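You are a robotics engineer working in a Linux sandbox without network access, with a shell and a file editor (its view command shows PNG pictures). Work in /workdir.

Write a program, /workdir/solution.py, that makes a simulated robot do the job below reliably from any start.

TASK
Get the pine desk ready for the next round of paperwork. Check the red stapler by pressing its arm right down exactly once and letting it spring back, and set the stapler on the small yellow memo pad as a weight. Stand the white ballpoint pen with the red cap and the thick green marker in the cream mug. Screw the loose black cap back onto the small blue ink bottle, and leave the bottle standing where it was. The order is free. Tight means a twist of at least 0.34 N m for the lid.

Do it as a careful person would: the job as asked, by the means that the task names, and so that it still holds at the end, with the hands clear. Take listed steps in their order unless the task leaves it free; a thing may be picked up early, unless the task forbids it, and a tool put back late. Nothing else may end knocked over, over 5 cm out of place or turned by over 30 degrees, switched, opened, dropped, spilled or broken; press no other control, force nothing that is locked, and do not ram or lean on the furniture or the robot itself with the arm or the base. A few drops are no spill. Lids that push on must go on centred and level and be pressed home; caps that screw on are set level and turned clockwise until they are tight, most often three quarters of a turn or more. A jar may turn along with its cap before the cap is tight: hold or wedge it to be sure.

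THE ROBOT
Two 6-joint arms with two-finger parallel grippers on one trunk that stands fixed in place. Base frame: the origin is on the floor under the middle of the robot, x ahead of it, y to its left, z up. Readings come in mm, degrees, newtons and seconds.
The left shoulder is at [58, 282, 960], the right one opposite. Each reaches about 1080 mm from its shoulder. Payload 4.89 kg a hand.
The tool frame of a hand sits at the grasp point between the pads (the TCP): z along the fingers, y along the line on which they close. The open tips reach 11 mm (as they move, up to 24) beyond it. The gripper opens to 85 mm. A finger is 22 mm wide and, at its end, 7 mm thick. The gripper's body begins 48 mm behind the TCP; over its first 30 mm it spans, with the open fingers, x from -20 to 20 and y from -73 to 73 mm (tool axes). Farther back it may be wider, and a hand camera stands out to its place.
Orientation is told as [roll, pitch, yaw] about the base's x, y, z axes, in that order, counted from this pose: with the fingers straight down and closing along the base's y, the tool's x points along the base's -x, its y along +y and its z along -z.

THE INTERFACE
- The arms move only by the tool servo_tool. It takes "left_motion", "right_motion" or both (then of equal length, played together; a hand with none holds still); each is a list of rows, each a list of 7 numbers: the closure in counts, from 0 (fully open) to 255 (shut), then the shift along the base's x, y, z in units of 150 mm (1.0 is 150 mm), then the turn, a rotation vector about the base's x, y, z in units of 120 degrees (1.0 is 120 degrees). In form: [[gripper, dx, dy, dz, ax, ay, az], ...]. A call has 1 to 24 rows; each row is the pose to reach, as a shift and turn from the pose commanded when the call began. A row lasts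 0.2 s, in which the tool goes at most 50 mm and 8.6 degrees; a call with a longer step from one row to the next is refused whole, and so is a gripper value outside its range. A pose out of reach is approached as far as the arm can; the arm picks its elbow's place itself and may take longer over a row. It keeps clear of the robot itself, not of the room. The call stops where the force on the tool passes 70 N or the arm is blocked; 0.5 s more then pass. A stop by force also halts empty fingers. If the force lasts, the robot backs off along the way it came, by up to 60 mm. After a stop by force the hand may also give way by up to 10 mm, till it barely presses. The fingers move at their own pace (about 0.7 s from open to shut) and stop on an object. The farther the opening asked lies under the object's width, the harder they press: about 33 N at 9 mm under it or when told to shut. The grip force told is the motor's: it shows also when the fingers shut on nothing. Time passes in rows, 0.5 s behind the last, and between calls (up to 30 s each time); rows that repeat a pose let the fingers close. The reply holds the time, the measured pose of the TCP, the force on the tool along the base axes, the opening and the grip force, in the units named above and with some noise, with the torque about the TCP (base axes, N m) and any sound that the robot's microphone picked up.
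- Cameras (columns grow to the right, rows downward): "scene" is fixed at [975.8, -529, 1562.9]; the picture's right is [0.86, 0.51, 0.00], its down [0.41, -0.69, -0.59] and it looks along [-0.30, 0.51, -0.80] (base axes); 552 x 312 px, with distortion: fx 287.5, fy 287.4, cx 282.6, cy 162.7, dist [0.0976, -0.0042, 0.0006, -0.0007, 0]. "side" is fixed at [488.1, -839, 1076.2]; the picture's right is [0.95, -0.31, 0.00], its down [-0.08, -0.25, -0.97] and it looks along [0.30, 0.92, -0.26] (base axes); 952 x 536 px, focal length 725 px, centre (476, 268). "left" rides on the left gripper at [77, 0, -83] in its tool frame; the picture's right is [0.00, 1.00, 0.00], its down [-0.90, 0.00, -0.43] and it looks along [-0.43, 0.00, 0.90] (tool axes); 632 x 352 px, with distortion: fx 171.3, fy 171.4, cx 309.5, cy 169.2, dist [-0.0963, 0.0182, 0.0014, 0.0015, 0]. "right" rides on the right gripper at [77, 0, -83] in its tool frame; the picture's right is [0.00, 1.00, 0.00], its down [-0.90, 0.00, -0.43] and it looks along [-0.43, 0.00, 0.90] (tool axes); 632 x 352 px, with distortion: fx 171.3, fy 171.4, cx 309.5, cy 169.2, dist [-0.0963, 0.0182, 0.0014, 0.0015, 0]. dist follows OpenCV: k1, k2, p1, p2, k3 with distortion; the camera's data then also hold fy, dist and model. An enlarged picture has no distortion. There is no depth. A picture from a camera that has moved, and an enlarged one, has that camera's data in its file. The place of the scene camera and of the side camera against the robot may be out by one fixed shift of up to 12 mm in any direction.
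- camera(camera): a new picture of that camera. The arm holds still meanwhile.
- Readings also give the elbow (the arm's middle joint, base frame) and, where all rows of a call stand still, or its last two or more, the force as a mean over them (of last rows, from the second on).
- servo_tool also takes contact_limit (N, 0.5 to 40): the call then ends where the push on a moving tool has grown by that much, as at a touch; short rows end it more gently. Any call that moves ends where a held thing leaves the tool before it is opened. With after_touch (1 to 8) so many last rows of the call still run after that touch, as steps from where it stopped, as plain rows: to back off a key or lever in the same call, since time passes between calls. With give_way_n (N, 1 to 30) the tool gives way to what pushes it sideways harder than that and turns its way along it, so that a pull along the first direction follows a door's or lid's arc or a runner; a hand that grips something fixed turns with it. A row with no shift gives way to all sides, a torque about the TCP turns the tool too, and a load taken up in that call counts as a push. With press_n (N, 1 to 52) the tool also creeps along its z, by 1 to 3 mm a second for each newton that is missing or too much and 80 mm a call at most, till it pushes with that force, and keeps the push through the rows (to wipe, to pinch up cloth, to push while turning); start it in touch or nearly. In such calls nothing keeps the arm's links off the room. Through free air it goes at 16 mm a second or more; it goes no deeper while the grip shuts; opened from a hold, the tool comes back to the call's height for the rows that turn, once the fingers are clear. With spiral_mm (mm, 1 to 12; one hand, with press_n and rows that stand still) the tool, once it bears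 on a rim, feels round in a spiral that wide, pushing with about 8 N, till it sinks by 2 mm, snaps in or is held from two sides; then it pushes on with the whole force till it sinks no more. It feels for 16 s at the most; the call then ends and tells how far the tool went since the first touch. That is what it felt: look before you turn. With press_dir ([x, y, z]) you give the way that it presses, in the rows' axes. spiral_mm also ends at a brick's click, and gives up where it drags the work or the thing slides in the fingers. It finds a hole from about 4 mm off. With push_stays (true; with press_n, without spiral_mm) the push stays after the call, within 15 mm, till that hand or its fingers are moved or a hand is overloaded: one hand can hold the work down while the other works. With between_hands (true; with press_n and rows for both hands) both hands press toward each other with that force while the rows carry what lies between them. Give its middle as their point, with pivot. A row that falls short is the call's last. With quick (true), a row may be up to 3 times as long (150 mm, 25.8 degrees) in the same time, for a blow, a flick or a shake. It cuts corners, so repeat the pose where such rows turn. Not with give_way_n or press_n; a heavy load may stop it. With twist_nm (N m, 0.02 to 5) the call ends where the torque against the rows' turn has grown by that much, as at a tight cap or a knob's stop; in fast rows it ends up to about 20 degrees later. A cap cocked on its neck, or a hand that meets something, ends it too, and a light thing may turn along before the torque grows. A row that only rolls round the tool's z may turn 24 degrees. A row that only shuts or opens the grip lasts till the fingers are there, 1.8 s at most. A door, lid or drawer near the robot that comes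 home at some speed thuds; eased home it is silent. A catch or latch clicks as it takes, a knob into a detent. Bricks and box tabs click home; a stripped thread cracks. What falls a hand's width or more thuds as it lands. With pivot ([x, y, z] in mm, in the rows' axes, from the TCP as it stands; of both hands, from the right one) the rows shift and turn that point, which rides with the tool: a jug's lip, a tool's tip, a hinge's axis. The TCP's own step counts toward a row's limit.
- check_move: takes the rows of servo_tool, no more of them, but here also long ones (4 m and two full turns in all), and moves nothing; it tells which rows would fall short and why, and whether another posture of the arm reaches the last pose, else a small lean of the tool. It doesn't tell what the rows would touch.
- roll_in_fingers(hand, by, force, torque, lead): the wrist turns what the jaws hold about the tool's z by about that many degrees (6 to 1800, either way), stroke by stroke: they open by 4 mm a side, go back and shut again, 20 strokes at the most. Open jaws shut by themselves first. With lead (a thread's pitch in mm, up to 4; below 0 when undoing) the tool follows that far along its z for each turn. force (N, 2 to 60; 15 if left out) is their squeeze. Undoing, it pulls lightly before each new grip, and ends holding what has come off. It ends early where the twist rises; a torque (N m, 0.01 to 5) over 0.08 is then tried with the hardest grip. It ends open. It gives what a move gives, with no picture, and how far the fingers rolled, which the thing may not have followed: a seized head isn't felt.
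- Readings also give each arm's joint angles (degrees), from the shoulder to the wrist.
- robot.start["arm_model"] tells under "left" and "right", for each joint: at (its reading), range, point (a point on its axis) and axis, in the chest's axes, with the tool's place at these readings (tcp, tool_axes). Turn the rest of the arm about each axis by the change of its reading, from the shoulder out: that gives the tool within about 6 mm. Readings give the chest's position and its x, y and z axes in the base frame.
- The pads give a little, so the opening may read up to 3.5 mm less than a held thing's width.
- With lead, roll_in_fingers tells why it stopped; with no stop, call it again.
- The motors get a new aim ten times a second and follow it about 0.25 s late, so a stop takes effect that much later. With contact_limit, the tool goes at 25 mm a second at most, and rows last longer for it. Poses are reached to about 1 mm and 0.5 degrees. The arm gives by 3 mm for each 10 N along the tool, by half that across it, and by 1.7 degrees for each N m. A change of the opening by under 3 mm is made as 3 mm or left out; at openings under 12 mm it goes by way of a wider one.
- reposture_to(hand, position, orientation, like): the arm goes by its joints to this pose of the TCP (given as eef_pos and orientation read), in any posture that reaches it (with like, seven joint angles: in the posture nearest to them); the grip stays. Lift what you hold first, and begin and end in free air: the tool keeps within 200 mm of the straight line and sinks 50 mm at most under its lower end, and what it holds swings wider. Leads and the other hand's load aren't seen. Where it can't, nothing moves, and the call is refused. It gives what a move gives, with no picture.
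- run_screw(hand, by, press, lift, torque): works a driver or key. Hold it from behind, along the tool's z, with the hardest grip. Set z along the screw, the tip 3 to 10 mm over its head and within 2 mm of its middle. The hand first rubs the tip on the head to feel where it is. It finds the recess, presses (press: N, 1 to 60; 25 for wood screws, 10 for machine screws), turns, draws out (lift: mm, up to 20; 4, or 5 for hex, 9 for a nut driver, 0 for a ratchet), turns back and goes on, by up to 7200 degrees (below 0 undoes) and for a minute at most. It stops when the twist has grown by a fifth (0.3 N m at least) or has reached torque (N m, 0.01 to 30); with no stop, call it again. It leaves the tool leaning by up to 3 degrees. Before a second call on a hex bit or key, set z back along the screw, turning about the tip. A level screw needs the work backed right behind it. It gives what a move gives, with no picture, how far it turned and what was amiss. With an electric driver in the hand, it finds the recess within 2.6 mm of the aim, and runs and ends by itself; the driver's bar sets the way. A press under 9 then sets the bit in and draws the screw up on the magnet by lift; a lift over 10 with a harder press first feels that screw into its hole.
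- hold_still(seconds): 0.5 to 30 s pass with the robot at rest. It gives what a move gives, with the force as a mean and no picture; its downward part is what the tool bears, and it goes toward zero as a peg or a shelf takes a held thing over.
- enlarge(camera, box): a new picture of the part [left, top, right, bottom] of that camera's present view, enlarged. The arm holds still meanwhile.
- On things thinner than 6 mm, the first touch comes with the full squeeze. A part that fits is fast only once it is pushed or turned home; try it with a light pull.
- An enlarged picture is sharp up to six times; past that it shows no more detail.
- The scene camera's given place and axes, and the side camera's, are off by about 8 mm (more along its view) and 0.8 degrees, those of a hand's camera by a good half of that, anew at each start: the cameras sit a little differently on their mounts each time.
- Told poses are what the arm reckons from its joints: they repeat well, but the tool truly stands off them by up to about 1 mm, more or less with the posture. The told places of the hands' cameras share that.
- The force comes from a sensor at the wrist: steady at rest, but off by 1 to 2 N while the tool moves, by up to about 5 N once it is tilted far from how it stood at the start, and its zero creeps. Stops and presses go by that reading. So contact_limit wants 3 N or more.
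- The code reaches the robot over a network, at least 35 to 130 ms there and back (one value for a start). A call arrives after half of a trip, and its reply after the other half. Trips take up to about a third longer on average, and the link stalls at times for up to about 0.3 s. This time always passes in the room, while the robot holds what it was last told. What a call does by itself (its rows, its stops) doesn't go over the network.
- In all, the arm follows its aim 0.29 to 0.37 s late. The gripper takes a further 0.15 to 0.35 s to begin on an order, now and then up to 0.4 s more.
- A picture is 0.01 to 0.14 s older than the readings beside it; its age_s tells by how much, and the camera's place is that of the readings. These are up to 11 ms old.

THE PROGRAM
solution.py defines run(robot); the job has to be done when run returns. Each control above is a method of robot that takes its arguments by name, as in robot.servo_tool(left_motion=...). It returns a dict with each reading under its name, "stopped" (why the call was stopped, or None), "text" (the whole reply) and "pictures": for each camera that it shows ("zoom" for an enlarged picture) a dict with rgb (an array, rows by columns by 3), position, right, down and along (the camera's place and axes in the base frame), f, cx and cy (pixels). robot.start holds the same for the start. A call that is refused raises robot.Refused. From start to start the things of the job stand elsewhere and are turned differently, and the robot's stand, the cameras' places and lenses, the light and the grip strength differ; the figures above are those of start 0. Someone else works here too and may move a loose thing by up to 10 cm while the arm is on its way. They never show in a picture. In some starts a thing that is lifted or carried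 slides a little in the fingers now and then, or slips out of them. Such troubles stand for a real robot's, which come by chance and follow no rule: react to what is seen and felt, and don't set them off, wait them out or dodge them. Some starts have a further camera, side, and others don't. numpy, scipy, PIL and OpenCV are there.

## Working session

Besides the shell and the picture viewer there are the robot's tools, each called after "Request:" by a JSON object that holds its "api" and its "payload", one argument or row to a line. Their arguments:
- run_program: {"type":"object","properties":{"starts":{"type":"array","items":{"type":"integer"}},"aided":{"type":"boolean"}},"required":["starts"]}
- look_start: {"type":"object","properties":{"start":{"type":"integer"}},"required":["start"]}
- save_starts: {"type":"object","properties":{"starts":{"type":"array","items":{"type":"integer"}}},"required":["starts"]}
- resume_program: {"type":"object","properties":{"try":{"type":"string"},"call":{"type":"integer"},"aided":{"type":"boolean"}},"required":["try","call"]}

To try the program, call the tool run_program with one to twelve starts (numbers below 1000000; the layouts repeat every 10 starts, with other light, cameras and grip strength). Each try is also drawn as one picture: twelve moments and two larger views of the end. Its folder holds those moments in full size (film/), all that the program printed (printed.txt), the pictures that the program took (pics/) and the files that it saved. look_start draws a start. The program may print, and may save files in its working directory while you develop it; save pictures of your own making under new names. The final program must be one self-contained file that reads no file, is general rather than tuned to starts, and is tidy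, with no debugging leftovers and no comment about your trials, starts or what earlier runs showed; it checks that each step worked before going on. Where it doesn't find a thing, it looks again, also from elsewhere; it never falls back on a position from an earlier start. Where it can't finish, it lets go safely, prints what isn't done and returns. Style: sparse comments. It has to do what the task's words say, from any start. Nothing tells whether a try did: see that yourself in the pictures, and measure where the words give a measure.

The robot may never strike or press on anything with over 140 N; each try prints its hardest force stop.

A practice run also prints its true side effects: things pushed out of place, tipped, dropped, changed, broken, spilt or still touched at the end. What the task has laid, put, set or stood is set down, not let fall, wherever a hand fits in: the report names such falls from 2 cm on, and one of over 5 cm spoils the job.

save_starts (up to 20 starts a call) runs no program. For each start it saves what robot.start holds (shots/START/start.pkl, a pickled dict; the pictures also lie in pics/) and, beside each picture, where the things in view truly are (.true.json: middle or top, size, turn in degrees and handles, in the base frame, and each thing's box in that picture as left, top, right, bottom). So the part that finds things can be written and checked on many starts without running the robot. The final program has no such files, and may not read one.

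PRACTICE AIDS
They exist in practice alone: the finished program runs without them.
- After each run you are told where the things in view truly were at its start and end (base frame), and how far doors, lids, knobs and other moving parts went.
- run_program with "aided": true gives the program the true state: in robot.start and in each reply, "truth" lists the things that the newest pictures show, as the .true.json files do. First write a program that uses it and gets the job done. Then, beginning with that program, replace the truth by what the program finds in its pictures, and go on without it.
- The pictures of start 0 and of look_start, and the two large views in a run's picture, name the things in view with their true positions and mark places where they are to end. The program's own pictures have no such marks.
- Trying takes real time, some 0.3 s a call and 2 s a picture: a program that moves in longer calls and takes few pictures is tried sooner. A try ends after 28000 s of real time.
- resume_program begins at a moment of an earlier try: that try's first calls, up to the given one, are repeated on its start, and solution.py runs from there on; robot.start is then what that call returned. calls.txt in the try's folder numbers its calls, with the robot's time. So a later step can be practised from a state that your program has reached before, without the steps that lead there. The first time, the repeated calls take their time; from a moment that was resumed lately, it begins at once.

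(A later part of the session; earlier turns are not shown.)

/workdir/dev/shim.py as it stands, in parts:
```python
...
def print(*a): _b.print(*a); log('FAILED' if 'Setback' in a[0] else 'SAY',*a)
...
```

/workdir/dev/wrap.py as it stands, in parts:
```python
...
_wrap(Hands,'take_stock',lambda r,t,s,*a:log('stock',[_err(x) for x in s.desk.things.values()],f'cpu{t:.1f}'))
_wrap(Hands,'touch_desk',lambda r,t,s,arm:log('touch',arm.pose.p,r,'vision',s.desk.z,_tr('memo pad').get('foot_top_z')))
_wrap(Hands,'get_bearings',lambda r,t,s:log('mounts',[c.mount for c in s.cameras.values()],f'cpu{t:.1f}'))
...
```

Request:
{"api": "run_program", "payload": {
  "starts": [20,21,22,23,24,25,26,27,28,29],
  "aided": true
}}

```text
start 20: the program ran to its end; ended at 358 s after 204 calls; force stops 0; side effects: none; picture: runs/021_start20/film.png
truly, at the start (base frame, mm): stapler arm middle [843.0, -35.0, 785.0], turned to -0.0 degrees (shut 0.0, open 7.0); stapler middle [849.0, -35.0, 766.0], turned -92.0 degrees; memo pad middle [874.0, 134.0, 753.0], turned -92.0 degrees; ballpoint pen middle [736.0, -140.0, 753.0], turned 88.0 degrees; mug top [783.0, -233.0, 756.0], turned -92.0 degrees; marker middle [777.0, -373.0, 756.0], turned 96.0 degrees; ink bottle middle [748.0, 312.0, 775.0], turned -30.0 degrees; mug middle [782.0, -251.0, 796.0], turned -92.0 degrees; lid middle [743.0, 98.0, 754.0], turned -92.0 degrees; blue phone stand back rest middle [975.0, -324.0, 799.0], turned to 27.0 degrees (shut 10.0, open 84.0); blue phone stand middle [975.0, -324.0, 756.0], turned -107.0 degrees; keyboard number pad zero key middle [1012.0, -188.0, 769.0], slid to -0.0 (shut 0.0, open 3.0); keyboard right key middle [1013.0, -153.0, 769.0], slid to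 -0.0 (shut 0.0, open 3.0); keyboard number pad three key middle [1030.0, -226.0, 769.0], slid to -0.0 (shut 0.0, open 3.0); keyboard number pad two key middle [1031.0, -207.0, 769.0], slid to -0.0 (shut 0.0, open 3.0); keyboard down key middle [1014.0, -134.0, 769.0], slid to -0.0 (shut 0.0, open 3.0)
truly, at the end (base frame, mm): stapler arm middle [873.0, 127.0, 793.0], turned to -0.0 degrees (shut 0.0, open 7.0); stapler middle [874.0, 134.0, 774.0], turned -3.0 degrees; memo pad middle [874.0, 134.0, 753.0], turned -92.0 degrees; ballpoint pen middle [793.0, -242.0, 816.0], turned -26.0 degrees; mug top [783.0, -233.0, 756.0], turned -92.0 degrees; marker middle [799.0, -230.0, 822.0], turned 128.0 degrees; ink bottle middle [748.0, 316.0, 775.0], turned -37.0 degrees; lid middle [748.0, 316.0, 800.0], turned 63.0 degrees; mug middle [782.0, -251.0, 796.0], turned -92.0 degrees; tape dispenser middle [790.0, 601.0, 780.0], turned 178.0 degrees
truly, parts that move: stapler arm turns from 0 (shut) to 7 (open) degrees: -0 at the start, -0 to 7.3 on the way, -0 at the end; blue phone stand back rest turns from 10 (shut) to 84 (open) degrees: 27 at the start, 27 to 27 on the way, 27 at the end; keyboard number pad zero key slides from 0 (shut) to 3 (open) mm: -0 at the start, -0 to -0 on the way, -0 at the end; keyboard right key slides from 0 (shut) to 3 (open) mm: -0 at the start, -0 to -0 on the way, -0 at the end; keyboard number pad three key slides from 0 (shut) to 3 (open) mm: -0 at the start, -0 to -0 on the way, -0 at the end; keyboard number pad two key slides from 0 (shut) to 3 (open) mm: -0 at the start, -0 to -0 on the way, -0 at the end; keyboard down key slides from 0 (shut) to 3 (open) mm: -0 at the start, -0 to -0 on the way, -0 at the end; keyboard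 number pad one key slides from 0 (shut) to 3 (open) mm: -0 at the start, -0 to -0 on the way, -0 at the end
Setback: the left hand met something on its way down
The desk is ready.

start 21: the program ran to its end; ended at 370 s after 207 calls; force stops 0; side effects: none; picture: runs/021_start21/film.png
truly, at the start (base frame, mm): stapler arm middle [856.0, -113.0, 779.0], turned to -0.0 degrees (shut 0.0, open 7.0); stapler middle [862.0, -113.0, 759.0], turned -97.0 degrees; memo pad middle [902.0, 53.0, 746.0], turned -97.0 degrees; ballpoint pen middle [740.0, -209.0, 747.0], turned 83.0 degrees; mug top [779.0, -305.0, 749.0], turned -97.0 degrees; marker middle [841.0, -496.0, 750.0], turned 117.0 degrees; ink bottle middle [935.0, 262.0, 769.0], turned -4.0 degrees; mug middle [777.0, -323.0, 790.0], turned -97.0 degrees; blue phone stand back rest middle [962.0, -412.0, 793.0], turned to 27.0 degrees (shut 10.0, open 84.0); blue phone stand middle [962.0, -412.0, 749.0], turned -112.0 degrees; keyboard number pad zero key middle [1011.0, -280.0, 762.0], slid to -0.0 (shut 0.0, open 3.0); keyboard right key middle [1015.0, -245.0, 762.0], slid to -0.0 (shut 0.0, open 3.0); keyboard down key middle [1018.0, -227.0, 762.0], slid to -0.0 (shut 0.0, open 3.0); keyboard number pad three key middle [1026.0, -320.0, 762.0], slid to -0.0 (shut 0.0, open 3.0); keyboard number pad two key middle [1028.0, -301.0, 762.0], slid to -0.0 (shut 0.0, open 3.0); keyboard number pad one key middle [1030.0, -282.0, 762.0], slid to -0.0 (shut 0.0, open 3.0)
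truly, at the end (base frame, mm): stapler arm middle [901.0, 45.0, 787.0], turned to -0.0 degrees (shut 0.0, open 7.0); stapler middle [902.0, 51.0, 767.0], turned -7.0 degrees; memo pad middle [902.0, 53.0, 746.0], turned -97.0 degrees; ballpoint pen middle [766.0, -294.0, 811.0], turned 92.0 degrees; mug top [779.0, -305.0, 749.0], turned -97.0 degrees; marker middle [790.0, -303.0, 812.0], turned -105.0 degrees; ink bottle middle [934.0, 261.0, 769.0], turned -25.0 degrees; mug middle [777.0, -323.0, 790.0], turned -97.0 degrees
truly, parts that move: stapler arm turns from 0 (shut) to 7 (open) degrees: -0 at the start, -0 to 7.3 on the way, -0 at the end; blue phone stand back rest turns from 10 (shut) to 84 (open) degrees: 27 at the start, 27 to 27 on the way, 27 at the end; keyboard number pad zero key slides from 0 (shut) to 3 (open) mm: -0 at the start, -0 to -0 on the way, -0 at the end; keyboard right key slides from 0 (shut) to 3 (open) mm: -0 at the start, -0 to -0 on the way, -0 at the end; keyboard down key slides from 0 (shut) to 3 (open) mm: -0 at the start, -0 to -0 on the way, -0 at the end; keyboard number pad three key slides from 0 (shut) to 3 (open) mm: -0 at the start, -0 to -0 on the way, -0 at the end; keyboard number pad two key slides from 0 (shut) to 3 (open) mm: -0 at the start, -0 to -0 on the way, -0 at the end; keyboard number pad one key slides from 0 (shut) to 3 (open) mm: -0 at the start, -0 to -0 on the way, -0 at the end
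The desk is ready.

start 22: the program ran to its end; ended at 383 s after 225 calls; force stops 0; side effects: none; picture: runs/021_start22/film.png
truly, at the start (base frame, mm): stapler arm middle [905.0, -22.0, 785.0], turned to -0.0 degrees (shut 0.0, open 7.0); stapler middle [911.0, -22.0, 765.0], turned -93.0 degrees; memo pad middle [941.0, 146.0, 752.0], turned -93.0 degrees; ballpoint pen middle [795.0, -125.0, 753.0], turned 87.0 degrees; mug top [840.0, -219.0, 755.0], turned -93.0 degrees; marker middle [817.0, -610.0, 755.0], turned 70.0 degrees; ink bottle middle [898.0, 385.0, 775.0], turned -133.0 degrees; mug middle [839.0, -236.0, 796.0], turned -93.0 degrees
truly, at the end (base frame, mm): stapler arm middle [935.0, 143.0, 793.0], turned to -0.0 degrees (shut 0.0, open 7.0); stapler middle [941.0, 146.0, 773.0], turned -63.0 degrees; memo pad middle [941.0, 146.0, 752.0], turned -93.0 degrees; ballpoint pen middle [858.0, -231.0, 820.0], turned 15.0 degrees; mug top [840.0, -219.0, 755.0], turned -93.0 degrees; marker middle [850.0, -215.0, 818.0], turned 93.0 degrees; ink bottle middle [897.0, 385.0, 775.0], turned -138.0 degrees; mug middle [839.0, -236.0, 796.0], turned -93.0 degrees; lid middle [897.0, 385.0, 799.0], turned 61.0 degrees
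truly, parts that move: stapler arm turns from 0 (shut) to 7 (open) degrees: -0 at the start, -0 to 7.3 on the way, -0 at the end; blue phone stand back rest turns from 10 (shut) to 84 (open) degrees: 27 at the start, 27 to 27 on the way, 27 at the end; mouse left button slides from 0 (shut) to 2 (open) mm: -0 at the start, -0 to -0 on the way, -0 at the end; mouse right button slides from 0 (shut) to 2 (open) mm: -0 at the start, -0 to -0 on the way, -0 at the end; keyboard number pad zero key slides from 0 (shut) to 3 (open) mm: -0 at the start, -0 to -0 on the way, -0 at the end; keyboard number pad three key slides from 0 (shut) to 3 (open) mm: -0 at the start, -0 to -0 on the way, -0 at the end; keyboard number pad two key slides from 0 (shut) to 3 (open) mm: -0 at the start, -0 to -0 on the way, -0 at the end; keyboard right key slides from 0 (shut) to 3 (open) mm: -0 at the start, -0 to -0 on the way, -0 at the end
Setback: the stapler is no longer under the hand
The desk is ready.

start 23: the program ran to its end; ended at 850 s after 515 calls; force stops 0; side effects: none; picture: runs/021_start23/film.png
truly, at the start (base frame, mm): stapler arm middle [882.0, -78.0, 783.0], turned to -0.0 degrees (shut 0.0, open 7.0); stapler middle [888.0, -79.0, 764.0], turned -97.0 degrees; memo pad middle [928.0, 87.0, 751.0], turned -97.0 degrees; ballpoint pen middle [766.0, -175.0, 751.0], turned 83.0 degrees; mug top [806.0, -271.0, 754.0], turned -97.0 degrees; marker middle [815.0, -573.0, 754.0], turned 9.0 degrees; ink bottle middle [834.0, 265.0, 773.0], turned -176.0 degrees; mug middle [803.0, -289.0, 794.0], turned -97.0 degrees; lid middle [794.0, 63.0, 752.0], turned -97.0 degrees
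truly, at the end (base frame, mm): stapler arm middle [925.0, 82.0, 791.0], turned to -0.0 degrees (shut 0.0, open 7.0); stapler middle [929.0, 87.0, 772.0], turned -37.0 degrees; memo pad middle [928.0, 87.0, 751.0], turned -97.0 degrees; ballpoint pen middle [816.0, -257.0, 816.0], turned -2.0 degrees; mug top [805.0, -271.0, 754.0], turned -97.0 degrees; marker middle [815.0, -270.0, 816.0], turned 88.0 degrees; ink bottle middle [833.0, 266.0, 773.0], turned 87.0 degrees; mug middle [803.0, -289.0, 794.0], turned -97.0 degrees; lid middle [833.0, 266.0, 801.0], turned -107.0 degrees
truly, parts that move: stapler arm turns from 0 (shut) to 7 (open) degrees: -0 at the start, -0 to 7.3 on the way, -0 at the end; blue phone stand back rest turns from 10 (shut) to 84 (open) degrees: 27 at the start, 27 to 27 on the way, 27 at the end; mouse left button slides from 0 (shut) to 2 (open) mm: -0 at the start, -0 to -0 on the way, -0 at the end; mouse right button slides from 0 (shut) to 2 (open) mm: -0 at the start, -0 to -0 on the way, -0 at the end; memo holder jaw turns from 0 (shut) to 25 (open) degrees: -0 at the start, -0 to -0 on the way, -0 at the end; answering machine page key slides from 0 (shut) to 2 (open) mm: -0 at the start, -0 to -0 on the way, -0 at the end; keyboard number pad zero key slides from 0 (shut) to 3 (open) mm: -0 at the start, -0 to -0 on the way, -0 at the end; keyboard right key slides from 0 (shut) to 3 (open) mm: -0 at the start, -0 to -0 on the way, -0 at the end
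Setback: the cap did not go onto the neck
Setback: the cap is not in sight
Setback: the cap is not in sight
Setback: the cap is not in sight
Setback: the cap is not in sight
Setback: the cap is not in sight
Setback: the stapler is no longer under the hand
Setback: the cap is not in sight
Setback: the cap is not in sight
Setback: the cap is not in sight
Setback: the cap is not in sight
Setback: the cap is not in sight
Setback: the fingers did not close on the cap
Not done: screw the cap tight

start 24: the program ran to its end; ended at 322 s after 195 calls; force stops 0; side effects: none; picture: runs/021_start24/film.png
truly, at the start (base frame, mm): stapler arm middle [886.0, -35.0, 780.0], turned to -0.0 degrees (shut 0.0, open 7.0); stapler middle [893.0, -35.0, 760.0], turned -91.0 degrees; memo pad middle [917.0, 135.0, 747.0], turned -91.0 degrees; ballpoint pen middle [780.0, -141.0, 748.0], turned 89.0 degrees; mug top [828.0, -233.0, 750.0], turned -91.0 degrees; marker middle [744.0, -610.0, 750.0], turned -18.0 degrees; ink bottle middle [802.0, 391.0, 770.0], turned -75.0 degrees; mug middle [827.0, -251.0, 791.0], turned -91.0 degrees; lid middle [786.0, 98.0, 749.0], turned -91.0 degrees; tape dispenser middle [830.0, 601.0, 775.0], turned 179.0 degrees; clipboard jaw middle [974.0, 657.0, 1003.0], turned to -0.0 degrees (shut 0.0, open 22.0); tape roll middle [831.0, 638.0, 783.0], turned -91.0 degrees; green phone stand back rest middle [1023.0, 219.0, 793.0], turned to 27.0 degrees (shut 10.0, open 84.0); letter middle [972.0, 570.0, 797.0], turned -1.0 degrees; letter middle [972.0, 580.0, 804.0], turned -1.0 degrees; letter middle [973.0, 590.0, 812.0], turned -1.0 degrees
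truly, at the end (base frame, mm): stapler arm middle [913.0, 130.0, 788.0], turned to -0.0 degrees (shut 0.0, open 7.0); stapler middle [916.0, 135.0, 768.0], turned -32.0 degrees; memo pad middle [917.0, 135.0, 747.0], turned -91.0 degrees; ballpoint pen middle [839.0, -246.0, 812.0], turned 5.0 degrees; mug top [828.0, -233.0, 750.0], turned -91.0 degrees; marker middle [838.0, -230.0, 812.0], turned -91.0 degrees; ink bottle middle [801.0, 391.0, 770.0], turned -86.0 degrees; lid middle [801.0, 391.0, 794.0], turned 54.0 degrees; mug middle [827.0, -251.0, 791.0], turned -91.0 degrees
truly, parts that move: stapler arm turns from 0 (shut) to 7 (open) degrees: -0 at the start, -0 to 7.3 on the way, -0 at the end; clipboard jaw turns from 0 (shut) to 22 (open) degrees: -0 at the start, -0 to -0 on the way, -0 at the end; green phone stand back rest turns from 10 (shut) to 84 (open) degrees: 27 at the start, 27 to 27 on the way, 27 at the end; blue phone stand back rest turns from 10 (shut) to 84 (open) degrees: 27 at the start, 27 to 27 on the way, 27 at the end; mouse left button slides from 0 (shut) to 2 (open) mm: -0 at the start, -0 to -0 on the way, -0 at the end; mouse right button slides from 0 (shut) to 2 (open) mm: -0 at the start, -0 to -0 on the way, -0 at the end; memo holder jaw turns from 0 (shut) to 25 (open) degrees: -0 at the start, -0 to -0 on the way, -0 at the end; keyboard number pad zero key slides from 0 (shut) to 3 (open) mm: -0 at the start, -0 to -0 on the way, -0 at the end
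The desk is ready.

start 25: the program ran to its end; ended at 327 s after 191 calls; force stops 0; side effects: none; picture: runs/021_start25/film.png
truly, at the start (base frame, mm): stapler arm middle [848.0, 122.0, 779.0], turned to -0.0 degrees (shut 0.0, open 7.0); stapler middle [854.0, 123.0, 759.0], turned -85.0 degrees; memo pad middle [859.0, 294.0, 746.0], turned -85.0 degrees; ballpoint pen middle [754.0, 5.0, 747.0], turned 95.0 degrees; mug top [812.0, -82.0, 749.0], turned -85.0 degrees; marker middle [940.0, -311.0, 750.0], turned 173.0 degrees; ink bottle middle [723.0, 398.0, 769.0], turned -110.0 degrees; mug middle [813.0, -99.0, 790.0], turned -85.0 degrees; lid middle [733.0, 243.0, 748.0], turned -85.0 degrees
truly, at the end (base frame, mm): stapler arm middle [860.0, 285.0, 787.0], turned to -0.0 degrees (shut 0.0, open 7.0); stapler middle [860.0, 291.0, 767.0], turned 5.0 degrees; memo pad middle [859.0, 294.0, 746.0], turned -85.0 degrees; ballpoint pen middle [822.0, -89.0, 810.0], turned -19.0 degrees; mug top [812.0, -82.0, 749.0], turned -85.0 degrees; marker middle [825.0, -77.0, 814.0], turned -103.0 degrees; ink bottle middle [724.0, 398.0, 769.0], turned -114.0 degrees; lid middle [724.0, 398.0, 793.0], turned 132.0 degrees
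truly, parts that move: stapler arm turns from 0 (shut) to 7 (open) degrees: -0 at the start, -0 to 7.3 on the way, -0 at the end; pine desk right first drawer slides from 0 (shut) to 400 (open) mm: 0 at the start, 0 to 0 on the way, 0 at the end; mouse right button slides from 0 (shut) to 2 (open) mm: -0 at the start, -0 to -0 on the way, -0 at the end; mouse left button slides from 0 (shut) to 2 (open) mm: -0 at the start, -0 to -0 on the way, -0 at the end; memo holder jaw turns from 0 (shut) to 25 (open) degrees: -0 at the start, -0 to -0 on the way, -0 at the end; blue phone stand back rest turns from 10 (shut) to 84 (open) degrees: 27 at the start, 27 to 27 on the way, 27 at the end; keyboard number pad zero key slides from 0 (shut) to 3 (open) mm: -0 at the start, -0 to -0 on the way, -0 at the end; keyboard right key slides from 0 (shut) to 3 (open) mm: -0 at the start, -0 to -0 on the way, -0 at the end
The desk is ready.

start 26: the program ran to its end; ended at 393 s after 228 calls; force stops 0; side effects: none; picture: runs/021_start26/film.png
truly, at the start (base frame, mm): stapler arm middle [907.0, -30.0, 777.0], turned to -0.0 degrees (shut 0.0, open 7.0); stapler middle [913.0, -30.0, 757.0], turned -94.0 degrees; memo pad middle [946.0, 138.0, 744.0], turned -94.0 degrees; ballpoint pen middle [794.0, -130.0, 745.0], turned 86.0 degrees; mug top [837.0, -225.0, 747.0], turned -94.0 degrees; marker middle [885.0, -394.0, 747.0], turned -126.0 degrees; ink bottle middle [946.0, 352.0, 767.0], turned -72.0 degrees; mug middle [836.0, -243.0, 788.0], turned -94.0 degrees; blue phone stand back rest middle [1025.0, -325.0, 790.0], turned to 27.0 degrees (shut 10.0, open 84.0)
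truly, at the end (base frame, mm): stapler arm middle [942.0, 132.0, 785.0], turned to -0.0 degrees (shut 0.0, open 7.0); stapler middle [945.0, 137.0, 765.0], turned -35.0 degrees; memo pad middle [946.0, 138.0, 744.0], turned -94.0 degrees; ballpoint pen middle [856.0, -238.0, 812.0], turned 14.0 degrees; mug top [837.0, -225.0, 747.0], turned -94.0 degrees; marker middle [847.0, -223.0, 809.0], turned 92.0 degrees; ink bottle middle [946.0, 352.0, 767.0], turned -75.0 degrees; mug middle [836.0, -243.0, 788.0], turned -94.0 degrees
truly, parts that move: stapler arm turns from 0 (shut) to 7 (open) degrees: -0 at the start, -0 to 7.3 on the way, -0 at the end; blue phone stand back rest turns from 10 (shut) to 84 (open) degrees: 27 at the start, 27 to 27 on the way, 27 at the end; mouse left button slides from 0 (shut) to 2 (open) mm: -0 at the start, -0 to -0 on the way, -0 at the end; mouse right button slides from 0 (shut) to 2 (open) mm: -0 at the start, -0 to -0 on the way, -0 at the end; memo holder jaw turns from 0 (shut) to 25 (open) degrees: -0 at the start, -0 to -0 on the way, -0 at the end; keyboard number pad zero key slides from 0 (shut) to 3 (open) mm: -0 at the start, -0 to -0 on the way, -0 at the end; keyboard number pad three key slides from 0 (shut) to 3 (open) mm: -0 at the start, -0 to -0 on the way, -0 at the end; keyboard number pad two key slides from 0 (shut) to 3 (open) mm: -0 at the start, -0 to -0 on the way, -0 at the end
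Setback: the left hand met something on its way down
The desk is ready.

start 27: the program ran to its end; ended at 333 s after 198 calls; force stops 0; side effects: none; picture: runs/021_start27/film.png
truly, at the start (base frame, mm): stapler arm middle [848.0, -38.0, 785.0], turned to -0.0 degrees (shut 0.0, open 7.0); stapler middle [854.0, -38.0, 765.0], turned -92.0 degrees; memo pad middle [881.0, 131.0, 752.0], turned -92.0 degrees; ballpoint pen middle [740.0, -143.0, 753.0], turned 88.0 degrees; mug top [786.0, -236.0, 755.0], turned -92.0 degrees; marker middle [750.0, -603.0, 755.0], turned -40.0 degrees; ink bottle middle [749.0, 379.0, 775.0], turned 104.0 degrees; mug middle [785.0, -254.0, 796.0], turned -92.0 degrees; lid middle [749.0, 96.0, 754.0], turned -92.0 degrees; green phone stand back rest middle [989.0, 213.0, 798.0], turned to 27.0 degrees (shut 10.0, open 84.0); green phone stand middle [989.0, 213.0, 755.0], turned -92.0 degrees
truly, at the end (base frame, mm): stapler arm middle [881.0, 124.0, 793.0], turned to -0.0 degrees (shut 0.0, open 7.0); stapler middle [882.0, 130.0, 773.0], turned -2.0 degrees; memo pad middle [881.0, 131.0, 752.0], turned -92.0 degrees; ballpoint pen middle [802.0, -250.0, 820.0], turned 18.0 degrees; mug top [786.0, -236.0, 755.0], turned -92.0 degrees; marker middle [796.0, -234.0, 817.0], turned -91.0 degrees; ink bottle middle [753.0, 378.0, 775.0], turned 83.0 degrees; lid middle [753.0, 378.0, 799.0], turned 45.0 degrees; mug middle [785.0, -254.0, 796.0], turned -92.0 degrees
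truly, parts that move: stapler arm turns from 0 (shut) to 7 (open) degrees: -0 at the start, -0 to 7.3 on the way, -0 at the end; green phone stand back rest turns from 10 (shut) to 84 (open) degrees: 27 at the start, 27 to 27 on the way, 27 at the end; blue phone stand back rest turns from 10 (shut) to 84 (open) degrees: 27 at the start, 27 to 27 on the way, 27 at the end; mouse right button slides from 0 (shut) to 2 (open) mm: -0 at the start, -0 to -0 on the way, -0 at the end; memo holder jaw turns from 0 (shut) to 25 (open) degrees: -0 at the start, -0 to -0 on the way, -0 at the end; mouse left button slides from 0 (shut) to 2 (open) mm: -0 at the start, -0 to -0 on the way, -0 at the end; keyboard number pad zero key slides from 0 (shut) to 3 (open) mm: -0 at the start, -0 to -0 on the way, -0 at the end; keyboard number pad three key slides from 0 (shut) to 3 (open) mm: -0 at the start, -0 to -0 on the way, -0 at the end
The desk is ready.

start 28: the program ran to its end; ended at 371 s after 226 calls; force stops 0; side effects: none; picture: runs/021_start28/film.png
truly, at the start (base frame, mm): stapler arm middle [887.0, 21.0, 778.0], turned to -0.0 degrees (shut 0.0, open 7.0); stapler middle [893.0, 22.0, 759.0], turned -89.0 degrees; memo pad middle [910.0, 192.0, 746.0], turned -89.0 degrees; ballpoint pen middle [784.0, -89.0, 746.0], turned 91.0 degrees; mug top [836.0, -179.0, 749.0], turned -89.0 degrees; marker middle [812.0, -407.0, 749.0], turned 77.0 degrees; ink bottle middle [880.0, 288.0, 768.0], turned -51.0 degrees; lid middle [781.0, 150.0, 747.0], turned -89.0 degrees; green phone stand back rest middle [1014.0, 280.0, 792.0], turned to 27.0 degrees (shut 10.0, open 84.0); green phone stand middle [1014.0, 280.0, 749.0], turned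 -89.0 degrees; mug middle [836.0, -197.0, 789.0], turned -89.0 degrees; keyboard control key middle [1058.0, 226.0, 762.0], slid to -0.0 (shut 0.0, open 3.0); keyboard shift key middle [1079.0, 223.0, 762.0], slid to -0.0 (shut 0.0, open 3.0); keyboard space key middle [1060.0, 111.0, 762.0], slid to -0.0 (shut 0.0, open 3.0); keyboard v key middle [1080.0, 135.0, 762.0], slid to -0.0 (shut 0.0, open 3.0); keyboard b key middle [1081.0, 116.0, 762.0], slid to -0.0 (shut 0.0, open 3.0)
truly, at the end (base frame, mm): stapler arm middle [910.0, 185.0, 786.0], turned to -0.0 degrees (shut 0.0, open 7.0); stapler middle [910.0, 191.0, 767.0], turned 1.0 degrees; memo pad middle [911.0, 192.0, 746.0], turned -89.0 degrees; ballpoint pen middle [823.0, -196.0, 813.0], turned -97.0 degrees; mug top [836.0, -179.0, 749.0], turned -89.0 degrees; marker middle [852.0, -182.0, 815.0], turned 55.0 degrees; ink bottle middle [878.0, 292.0, 768.0], turned -56.0 degrees; lid middle [878.0, 292.0, 793.0], turned 104.0 degrees; mug middle [836.0, -197.0, 789.0], turned -89.0 degrees
truly, parts that move: stapler arm turns from 0 (shut) to 7 (open) degrees: -0 at the start, -0 to 7.3 on the way, -0 at the end; green phone stand back rest turns from 10 (shut) to 84 (open) degrees: 27 at the start, 27 to 27 on the way, 27 at the end; keyboard control key slides from 0 (shut) to 3 (open) mm: -0 at the start, -0 to -0 on the way, -0 at the end; keyboard shift key slides from 0 (shut) to 3 (open) mm: -0 at the start, -0 to -0 on the way, -0 at the end; keyboard space key slides from 0 (shut) to 3 (open) mm: -0 at the start, -0 to -0 on the way, -0 at the end; keyboard v key slides from 0 (shut) to 3 (open) mm: -0 at the start, -0 to -0 on the way, -0 at the end; keyboard b key slides from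 0 (shut) to 3 (open) mm: -0 at the start, -0 to -0 on the way, -0 at the end; blue phone stand back rest turns from 10 (shut) to 84 (open) degrees: 27 at the start, 27 to 27 on the way, 27 at the end
Setback: the marker is no longer under the hand
The desk is ready.

start 29: the program ran to its end; ended at 332 s after 194 calls; force stops 0; side effects: none; picture: runs/021_start29/film.png
truly, at the start (base frame, mm): stapler arm middle [871.0, 24.0, 784.0], turned to -0.0 degrees (shut 0.0, open 7.0); stapler middle [877.0, 24.0, 764.0], turned -93.0 degrees; memo pad middle [906.0, 193.0, 751.0], turned -93.0 degrees; ballpoint pen middle [762.0, -79.0, 752.0], turned 87.0 degrees; mug top [808.0, -173.0, 754.0], turned -93.0 degrees; marker middle [743.0, -536.0, 754.0], turned 71.0 degrees; ink bottle middle [887.0, 413.0, 774.0], turned -44.0 degrees; mug middle [807.0, -191.0, 795.0], turned -93.0 degrees; lid middle [774.0, 159.0, 753.0], turned -93.0 degrees
truly, at the end (base frame, mm): stapler arm middle [900.0, 189.0, 792.0], turned to -0.0 degrees (shut 0.0, open 7.0); stapler middle [906.0, 192.0, 772.0], turned -63.0 degrees; memo pad middle [906.0, 193.0, 751.0], turned -93.0 degrees; ballpoint pen middle [825.0, -186.0, 819.0], turned 14.0 degrees; mug top [808.0, -173.0, 754.0], turned -93.0 degrees; marker middle [818.0, -171.0, 816.0], turned 88.0 degrees; ink bottle middle [887.0, 413.0, 774.0], turned -54.0 degrees; mug middle [807.0, -191.0, 795.0], turned -93.0 degrees; lid middle [887.0, 413.0, 798.0], turned 59.0 degrees
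truly, parts that move: stapler arm turns from 0 (shut) to 7 (open) degrees: -0 at the start, -0 to 7.3 on the way, -0 at the end; mouse left button slides from 0 (shut) to 2 (open) mm: -0 at the start, -0 to -0 on the way, -0 at the end; mouse right button slides from 0 (shut) to 2 (open) mm: -0 at the start, -0 to -0 on the way, -0 at the end; memo holder jaw turns from 0 (shut) to 25 (open) degrees: -0 at the start, -0 to -0 on the way, -0 at the end; blue phone stand back rest turns from 10 (shut) to 84 (open) degrees: 27 at the start, 27 to 27 on the way, 27 at the end; pine desk right first drawer slides from 0 (shut) to 400 (open) mm: 0 at the start, 0 to 0 on the way, 0 at the end; keyboard number pad three key slides from 0 (shut) to 3 (open) mm: -0 at the start, -0 to -0 on the way, -0 at the end; keyboard number pad zero key slides from 0 (shut) to 3 (open) mm: -0 at the start, -0 to -0 on the way, -0 at the end
The desk is ready.
```

```bash
cd /workdir && awk -F'[][ ]' '$2>=20 && $2<=135' runs/021_start23/log.txt | sed -E "s/'//g; s/\.0\b//g; s/ +/ /g; s/foot_top_z/z/g; s/centre/c/g" | cut -c1-200 | head -70; ./ev 021 "EVENT|FAILED" 170 | grep -v "not in sight"
```

```text
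[24 49] feel None True [ 0.2 -0.4 18.3] [-0.1 0.4 0.8] 
[25 50] touch [795.2 148.6 810.8] 747.1 vision 748.79 [747, 755]
[25 50] stock [bottle [ 1.1 -0.5 0.1] 0 s0.94, cap [-0.5 1.1 0.1] 0 s0.99, marker [-0.5 0.3 0.1] 0 s0.96, mug [ 0.5 -2.1 0.1] 0 s0.97, pen [-1.4 0.4 0.1] 0 s0.90, stapler [-0.1 -0.2 0.1] -0 s0.95, pad
[25 50] mounts [array([ 4.5, 1.1, -6. , 0.3, 0.2, 0. ]), array([ 0.9, 2.4, 8.4, 0.2, 0.1, -0.1])] cpu20.8
[27 64] inspect l [835 285 880] y60 t-0 bottle [1.1 0. 0.1] 0 s0.96 cpu0.1
[29 67] inspect l [834 64 799] y-30 t-0 cap [ 0.8 -0.6 0.1] 0 s0.99 cpu0.1
[32 70] stays cap 0.91 0
[33 72] shut cap l [795 62 772] y-30 t-0 29.7 [0.1 0.2 0.2] (34.6, 0.1)
[34 74] route l [795 62 792] y-30 t-0 [[795 62 852] y-30 t-0, [835 265 852] y60 t-0, [835 265 840] y60 t-0] cpu0.2
[35 78] EVENT slide lid [ 0.2 0.3 -3.2] tilt 0 z [818, 829] w 29.7 down [-0. 0. 1.]
[36 78] stays bottle 0.83 0
[38 81] feel cap False [-0.4 0.5 1.4] [-0.3 0. 3.1] {c: [835, 265, 801], yaw: -9, tilt: 0, z: [795, 806]}
[38 81] FAILED Setback: the cap did not go onto the neck
[40 83] route l [835 265 831] y60 t-0 [[835 265 882] y60 t-0, [795 63 882] y-30 t-0, [795 63 792] y-30 t-0] cpu0.2
[41 88] EVENT moved ink bottle [834, 265, 786] [ -40. -202. -13.] yaw 269 tilt 0 last seen 40
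[41 88] EVENT slide lid [ 0.2 0.1 -2. ] tilt 0 z [795, 806] w 29.7 down [ 0. -0. 1.]
[41 88] force l [794.6 62.3 815.5] [-10. 2.8 45.1] -0
[42 89] EVENT slide lid [-0.1 0.2 -2.7] tilt 1 z [795, 807] w 29.7 down [0. 0. 1.]
[42 89] feel cap True [ 0.6 -0.4 47.2] [ 1. -0.6 1.7] {c: [795, 63, 801], yaw: -100, tilt: 1, z: [795, 807]}
[43 90] stroke [794. 62.8 812.8] -100 94
[44 92] set down [795 63 772] y-30 t-0
[68 126] stock [bottle [1. 0.2 0.1] -0 s0.97, marker [-0.7 -0. 0.1] 0 s0.97, mug [ 0.2 -1.6 0.1] 2 s0.98, pen [ 1. -0.2 0.1] 0 s0.91, stapler [ 0.9 -0.3 0.1] 0 s0.94, pad [ 1.8 -1.2 0.1] 0 s0.87] cpu4
[71 137] inspect r [794 84 880] y90 t-0 bottle [-0.2 1.8 0.1] -0 s0.97 cpu0.1
[71 137] FAILED Setback: the cap is not in sight
[96 173] stock [bottle [1. 0.7 0.1] -0 s0.95, marker [-0.7 -0.5 0.1] 0 s0.94, mug [ 0.8 -0.1 0.1] 0 s0.97, pen [1.1 0.8 0.1] 0 s0.92, stapler [ 1.1 -0.8 0.1] -0 s0.94, pad [ 1.7 -0.8 0.1] 0 s0.87] cpu
[99 184] inspect r [794 85 880] y90 t-0 bottle [-0.2 1.8 0.1] -0 s0.97 cpu0.1
[99 184] FAILED Setback: the cap is not in sight
[124 222] stock [bottle [1.1 0.3 0.1] -0 s0.97, marker [-1.3 1. 0.1] 0 s0.95, mug [ 0.1 -2.1 0.1] 0 s0.97, pen [-1.3 -0.5 0.1] 0 s0.90, stapler [-0.8 -0.1 0.1] 0 s0.95, pad [ 1.7 -0.8 0.1] 0 s0.87] cp
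[127 233] inspect r [794 84 880] y90 t-0 bottle [-0.2 1.8 0.1] -0 s0.97 cpu0.1
[127 233] FAILED Setback: the cap is not in sight
== 021_start29
== 021_start24
== 021_start25
[35 76] EVENT slide lid [ 0.6 0.2 -3.8] tilt 0 z [814, 825] w 29.6 down [-0. -0. 1.]
[130 229] EVENT slide stapler [-0. 0.2 1.9] tilt 1 z [767, 803] w 28 down [-0. -0. 1.]
== 021_start20
[106 195] EVENT moved stapler [849, -35, 766] [ 66. -33. 0.] yaw -2 tilt 0 last seen 105
[106 195] FAILED Setback: the left hand met something on its way down
[161 298] EVENT slide marker [-1. 2.1 3.2] tilt 73 z [754, 890] w 14.8 down [ 0.8 -0. 0.6]
== 021_start27
[93 178] EVENT moved ballpoint pen [740, -143, 753] [444. 296. 69.] yaw -174 tilt 12 last seen 93
[94 178] EVENT moved ballpoint pen [1184, 153, 822] [-444. -296. -69.] yaw 174 tilt 90 last seen 93
[94 178] EVENT moved ballpoint pen [740, -143, 753] [444. 296. 69.] yaw -174 tilt 12 last seen 94
[95 179] EVENT moved ballpoint pen [1184, 153, 822] [-444. -296. -69.] yaw 174 tilt 90 last seen 94
[102 190] EVENT slide ink bottle [-4.8 -0.4 21.3] tilt 0 z [748, 801] w 43.2 down [-0. -0. 1.]
== 021_start21
[163 303] EVENT slide marker [ 2. 1.2 -0.8] tilt 68 z [855, 988] w 16.3 down [0.8 0. 0.6]
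== 021_start28
[60 117] EVENT slide ink bottle [ 5.2 0. 31.3] tilt 0 z [742, 795] w 29.6 down [0.4 0. 0.9]
[143 244] EVENT moved marker [812, -407, 749] [ -7. -50. 0.] yaw 3 tilt 0 last seen 142
[145 246] FAILED Setback: the marker is no longer under the hand
[181 304] EVENT slide marker [-1.3 -1.3 2.8] tilt 73 z [856, 992] w 14.7 down [0.8 0. 0.6]
== 021_start22
[108 205] EVENT moved stapler [911, -22, 765] [26. 51. 0.] yaw 9 tilt 0 last seen 107
[109 205] FAILED Setback: the stapler is no longer under the hand
[110 206] EVENT moved stapler [937, 29, 765] [13. 28. 0.] yaw 4 tilt 0 last seen 109
== 021_start26
[132 237] EVENT moved stapler [913, -30, 757] [-41. 37. 0.] yaw 5 tilt 0 last seen 131
[132 237] FAILED Setback: the left hand met something on its way down
== 021_start23
[35 78] EVENT slide lid [ 0.2 0.3 -3.2] tilt 0 z [818, 829] w 29.7 down [-0. 0. 1.]
[38 81] FAILED Setback: the cap did not go onto the neck
[41 88] EVENT moved ink bottle [834, 265, 786] [ -40. -202. -13.] yaw 269 tilt 0 last seen 40
[41 88] EVENT slide lid [ 0.2 0.1 -2. ] tilt 0 z [795, 806] w 29.7 down [ 0. -0. 1.]
[42 89] EVENT slide lid [-0.1 0.2 -2.7] tilt 1 z [795, 807] w 29.7 down [0. 0. 1.]
[218 388] EVENT slide ink bottle [-1.4 0.3 20.7] tilt 0 z [747, 800] w 43.1 down [-0. 0. 1.]
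[250 434] EVENT moved stapler [889, -79, 764] [-44. 85. 0.] yaw 13 tilt 0 last seen 249
[251 434] FAILED Setback: the stapler is no longer under the hand
[473 792] FAILED Setback: the fingers did not close on the cap
```

```bash
cd /workdir && for d in runs/01[5-9]_* runs/02[01]*; do echo -n "$(basename $d): "; grep -E "feel cap" $d/log.txt | sed -E 's/.*feel cap (T|F)[a-z]* \[ *([-0-9.]+) +([-0-9.]+) +([-0-9.]+) *\] \[ *([-0-9.]+) +([-0-9.]+) +([-0-9.]+) *\].*tilt.: ([0-9]+).*/\1 \4 f\7 t\8 |/' | tr '\n' ' ' | cut -c1-250; echo; done; grep -h "EVENT slide" runs/01[5-9]*/log.txt runs/020*/log.txt | sed -E "s/'//g; s/\.0\b//g; s/ +/ /g" | cut -c1-130 | grep -v "ink bottle" | head -40
```

```text
015_start0: T 4.5 f0.9 t0 | 

015_start1: T 4.7 f2.1 t0 | 

016_start12: T 9.1 f0.8 t0 | T 9.2 f0.5 t0 | T 9. f0.7 t0 | T 9.2 f0.5 t0 | T 9.1 f0.3 t0 | T 8.9 f0. t0 | T 8.9 f0.5 t0 | T 9. f0.3 t0 | T 9.1 f1.4 t1 | T 9.1 f0.7 t0 | T 8.8 f1.5 t0 | T 9.3 f0.8 t0 | T 9. f0.8 t0 | T 8.8 f1.3 t0 | T 8.9 f1.1 t0 | T 8.9 f0.6 t0 

016_start19: T 9. f0.1 t0 | T 8.9 f0.4 t0 | T 8.9 f0.2 t0 | T 4.5 f0.5 t0 | 

017_start12: T 8.8 f0.4 t0 | T 8.7 f1.1 t0 | T 4.2 f0.4 t1 | 

017_start13: T 4.4 f0.4 t0 | 

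017_start14: T 4.4 f-0.3 t0 | 

017_start19: T 4.4 f0.8 t0 | 

018_start19: 
019_start15: T 4.3 f0.5 t0 | 

019_start16: T 4.4 f1.1 t0 | 

019_start17: T 4.1 f0.9 t0 | 

019_start18: T 4.5 f1. t0 | 

019_start19: T 9.1 f0.2 t0 | T 8.8 f0.3 t0 | T 9. f0.5 t0 | T 8.8 f0.5 t0 | T 8.9 f0.4 t1 | T 8.7 f-0.3 t0 | T 8.9 f0.5 t0 | T 8.9 f0.3 t1 | T 9. f0.5 t0 | T 9. f0.3 t0 | T 8.9 f0.1 t0 | T 8.9 f0.3 t0 | T 8.9 f0.3 t0 | T 9. f0. t0 | T 8.7 f-0.3 t0 | T 9. f0.4 t0 

020_start16: T 4.5 f1.4 t0 | 

020_start17: T 9. f0.3 t0 | T 8.8 f0.6 t0 | T 8.9 f0.3 t0 | T 8.9 f0. t0 | T 8.9 f0.9 t0 | T 8.6 f-0.3 t0 | T 9. f0.7 t0 | T 8.8 f0.5 t0 | T 9.1 f0.2 t0 | T 8.9 f0.8 t0 | T 8.9 f0.9 t0 | T 8.8 f0.9 t0 | T 8.9 f0.7 t0 | T 8.4 f-0.1 t1 | T 9. f0. t0 | T 9. f0.8 t0 

020_start18: T 4.5 f1.9 t0 | 

021_start20: T 4.7 f0.9 t0 | 

021_start21: T 8.8 f1.1 t0 | T 4.6 f0.6 t0 | 

021_start22: T 4.6 f0.6 t0 | 

021_start23: F 1.4 f3.1 t0 | T 47.2 f1.7 t1 | 

021_start24: T 4.4 f0. t0 | 

021_start25: T 5. f0. t0 | 

021_start26: T 9. f1.2 t0 | T 4.6 f0.9 t0 | 

021_start27: T 4.6 f0.7 t0 | 

021_start28: T 4.1 f-0.1 t0 | 

021_start29: T 4.4 f0.7 t0 | 

[151 274] EVENT slide marker [-1. -2. 0.8] tilt 68 z [870, 1003] w 16.4 down [0.8 0. 0.6]
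[171 304] EVENT slide ballpoint pen [-1.9 -0.2 0. ] tilt 158 z [871, 1002] w 10.5 down [ 0.8 -0. 0.6]
[157 285] EVENT slide marker [0.1 0.1 2.7] tilt 4 z [761, 781] w 16.4 down [-0. 0. 1.]
[195 351] EVENT slide marker [-21.2 0.9 22.2] tilt 95 z [856, 996] w 16.4 down [ 0.6 -0. 0.8]
[198 361] EVENT slide marker [ 27.2 -0.3 -35.9] tilt 87 z [758, 829] w 14.8 down [-0.5 -0. 0.9]
[200 364] EVENT slide marker [-0.3 -0.1 -4.2] tilt 86 z [746, 827] w 14.4 down [-0.5 -0. 0.9]
[131 242] EVENT slide stapler [ 0.5 -0.2 5.7] tilt 1 z [769, 806] w 27.9 down [0.1 0. 1. ]
[203 365] EVENT slide ballpoint pen [-10.4 -0.7 -29.6] tilt 51 z [753, 849] w 9.2 down [-0. -0. 1.]
[297 522] EVENT slide ballpoint pen [ 14.3 48.9 254.1] tilt 12 z [751, 889] w 10 down [0.9 0. 0.4]
[298 527] EVENT slide ballpoint pen [ -13.5 -48.1 -254.8] tilt 158 z [759, 892] w 10 down [ 0.9 -0. 0.4]
[461 808] EVENT slide ballpoint pen [ 1.2 -0.7 -1.4] tilt 158 z [754, 887] w 10 down [ 0.9 -0. 0.4]
[465 817] EVENT slide ballpoint pen [-0.5 -0. 2.5] tilt 94 z [760, 783] w 9.2 down [0. 0. 1.]
[466 820] EVENT slide ballpoint pen [-0.4 0.1 -2.8] tilt 90 z [746, 760] w 9.2 down [-0. 0. 1.]
[530 933] EVENT slide ballpoint pen [ 20. 46.9 253.5] tilt 12 z [751, 889] w 10.4 down [ 0.9 -0. 0.4]
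[531 938] EVENT slide ballpoint pen [ -20.3 -46.8 -254.3] tilt 21 z [759, 892] w 10.4 down [ 0.9 -0. 0.4]
[535 948] EVENT slide ballpoint pen [ 0.8 0.2 -1.6] tilt 90 z [746, 759] w 9.6 down [ 0. -0. 1.]
```

```bash
cd /workdir && f(){ awk -F'[][ ]' -v a=$2 -v b=$3 '$2>=a && $2<=b' runs/$1/log.txt | sed -E "s/'//g; s/\.0\b//g; s/ +/ /g; s/foot_top_z/z/g; s/centre/c/g" | cut -c1-${4:-170}; }; f 021_start25 27 56; echo; f 020_start17 27 75 | awk 'NR<12 || NR%4==0'; grep -c "feel cap" runs/016_start12/log.txt runs/019_start19/log.txt runs/020_start17/log.txt
```

```text
[27 60] inspect l [724 418 875] y90 t-0 bottle [ 0.2 -0.1 0.5] 0 s0.96 cpu0.1
[29 65] inspect l [774 242 794] y-30 t-0 cap [ 0.2 -0.1 0.5] 0 s0.99 cpu0.1
[32 68] stays cap 0.91 0
[33 70] shut cap l [733 243 767] y-30 t-0 29.6 [-0.2 0.4 0.5] (37.9, 0)
[34 71] route l [733 243 787] y-30 t-0 [[733 243 847] y-30 t-0, [723 397 847] y90 t-0, [723 397 836] y90 t-0] cpu0.3
[35 76] EVENT slide lid [ 0.6 0.2 -3.8] tilt 0 z [814, 825] w 29.6 down [-0. -0. 1.]
[36 76] stays bottle 0.84 0
[38 80] feel cap True [-0.5 0.3 5. ] [0.5 0.1 0. ] {c: [723, 398, 801], yaw: 37, tilt: 0, z: [795, 806]}
[39 81] stroke [722.7 397.4 816.8] 38 -110
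[41 83] shut cap l [723 397 817] y-270 t-0 29.6 [0.6 0.2 0.4] (38.5, 0)
[45 91] stroke [722. 398.4 815.1] -73 -110
[47 96] shut cap l [723 397 817] y-270 t-0 29.6 [ 0.6 0. -0.1] (38.1, 0)
[51 104] stroke [722.2 398.6 814.9] 177 -111
[52 105] ran down {c: [723, 398, 794], yaw: 177, tilt: 0, z: [788, 799]} {c: [723, 398, 769], yaw: -111, tilt: 0, z: [742, 795]}
[54 107] inspect l [743 398 872] y0 t-0 bottle [-0.1 0.3 0.5] 0 s0.98 cpu0.1

[27 60] inspect l [770 380 881] y30 t-0 bottle [2.3 1.5 1.5] -0 s0.98 cpu0.1
[29 63] inspect l [770 97 830] y0 t-0 cap [ 3.4 -0.4 1.5] 0 s0.99 cpu0.1
[32 67] stays cap 0.87 2
[33 69] shut cap l [752 96 773] y-30 t-0 29.6 [0.1 0.1 0. ] (31.3, 0.1)
[34 70] route l [752 96 793] y-30 t-0 [[752 96 853] y-30 t-0, [751 381 853] y60 t0, [751 381 841] y60 t0] cpu0.4
[36 75] stays bottle 0.87 2
[38 78] feel cap True [-0.5 0.1 9. ] [ 0.2 -0.1 0.3] {c: [750, 378, 806], yaw: -2, tilt: 0, z: [800, 811]}
[40 80] feel cap True [ 0.4 -0.1 8.8] [-0.1 0.3 0.6] {c: [751, 378, 806], yaw: -2, tilt: 0, z: [800, 811]}
[42 83] feel cap True [-0.3 -0.3 8.9] [0.3 0.5 0.3] {c: [749, 377, 806], yaw: -2, tilt: 0, z: [800, 811]}
[44 86] feel cap True [-0.4 0.2 8.9] [ 0.1 -0.1 0. ] {c: [750, 380, 806], yaw: -2, tilt: 0, z: [800, 811]}
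[46 88] feel cap True [0.8 0.1 8.9] [-0.1 0.2 0.9] {c: [749, 378, 806], yaw: -2, tilt: 0, z: [800, 811]}
[48 91] feel cap True [-0. 0.1 8.6] [ 0.5 0.1 -0.3] {c: [748, 379, 806], yaw: -2, tilt: 0, z: [800, 811]}
[56 102] feel cap True [ 0.1 -0.7 8.9] [-0.5 0.1 0.8] {c: [752, 378, 806], yaw: -2, tilt: 0, z: [800, 811]}
[64 113] feel cap True [ 0.1 -0.1 8.4] [ 0.2 -0.4 -0.1] {c: [749, 380, 806], yaw: -2, tilt: 1, z: [800, 811]}
[72 125] feel cap True [0.1 0.5 4.3] [0.1 0. 0.3] {c: [749, 379, 801], yaw: -2, tilt: 0, z: [796, 807]}
runs/016_start12/log.txt:42
runs/019_start19/log.txt:20
runs/020_start17/log.txt:18
```

```bash
cd /workdir && cat > solution.py <<'E'
import numpy as np
np.set_printoptions(precision=2,suppress=True,linewidth=200)
def run(robot):
    def go(d,n=1,still=1,**k):
        rows=[[255,*(np.array(d)*(i+1)/n/150).tolist(),0,0,0] for i in range(n)]
        return robot.servo_tool(left_motion=rows+[rows[-1]]*still,**k)
    def tr(r,n): return next(np.array(t['centre']) for t in r['truth'] if t['name']==n)
    r=go([0,0,-11],2)
    cur=np.zeros(3); z0=r['left_eef_pos'][2]
    base=(tr(r,'ink bottle')-tr(r,'lid'))*[1,1,0]
    for off in ([1.5,0],[0,1.5],[-1.5,0],[0,-1.5],[2,2],[-3,2],[1,-1],[5,0]):
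        want=base+[*off,0]
        r=go(want-cur,1,2); cur=want
        m0,f0=np.array(r['left_moment']),np.array(r['left_contact_force']); p0=np.array(r['left_eef_pos'])
        r=go([0,0,-7],3,2)
        m,f=np.array(r['left_moment'])-m0,np.array(r['left_contact_force'])-f0
        print(off,'true',(tr(r,'lid')-tr(r,'ink bottle')),'f',f,'m',m,'contact',np.array([-m[1],m[0]])/f[2]*1000, np.array(r['left_eef_pos'])-p0)
        r=go([0,0,7],1)
    print(r['text'])
E
```

```text
(no output)
```

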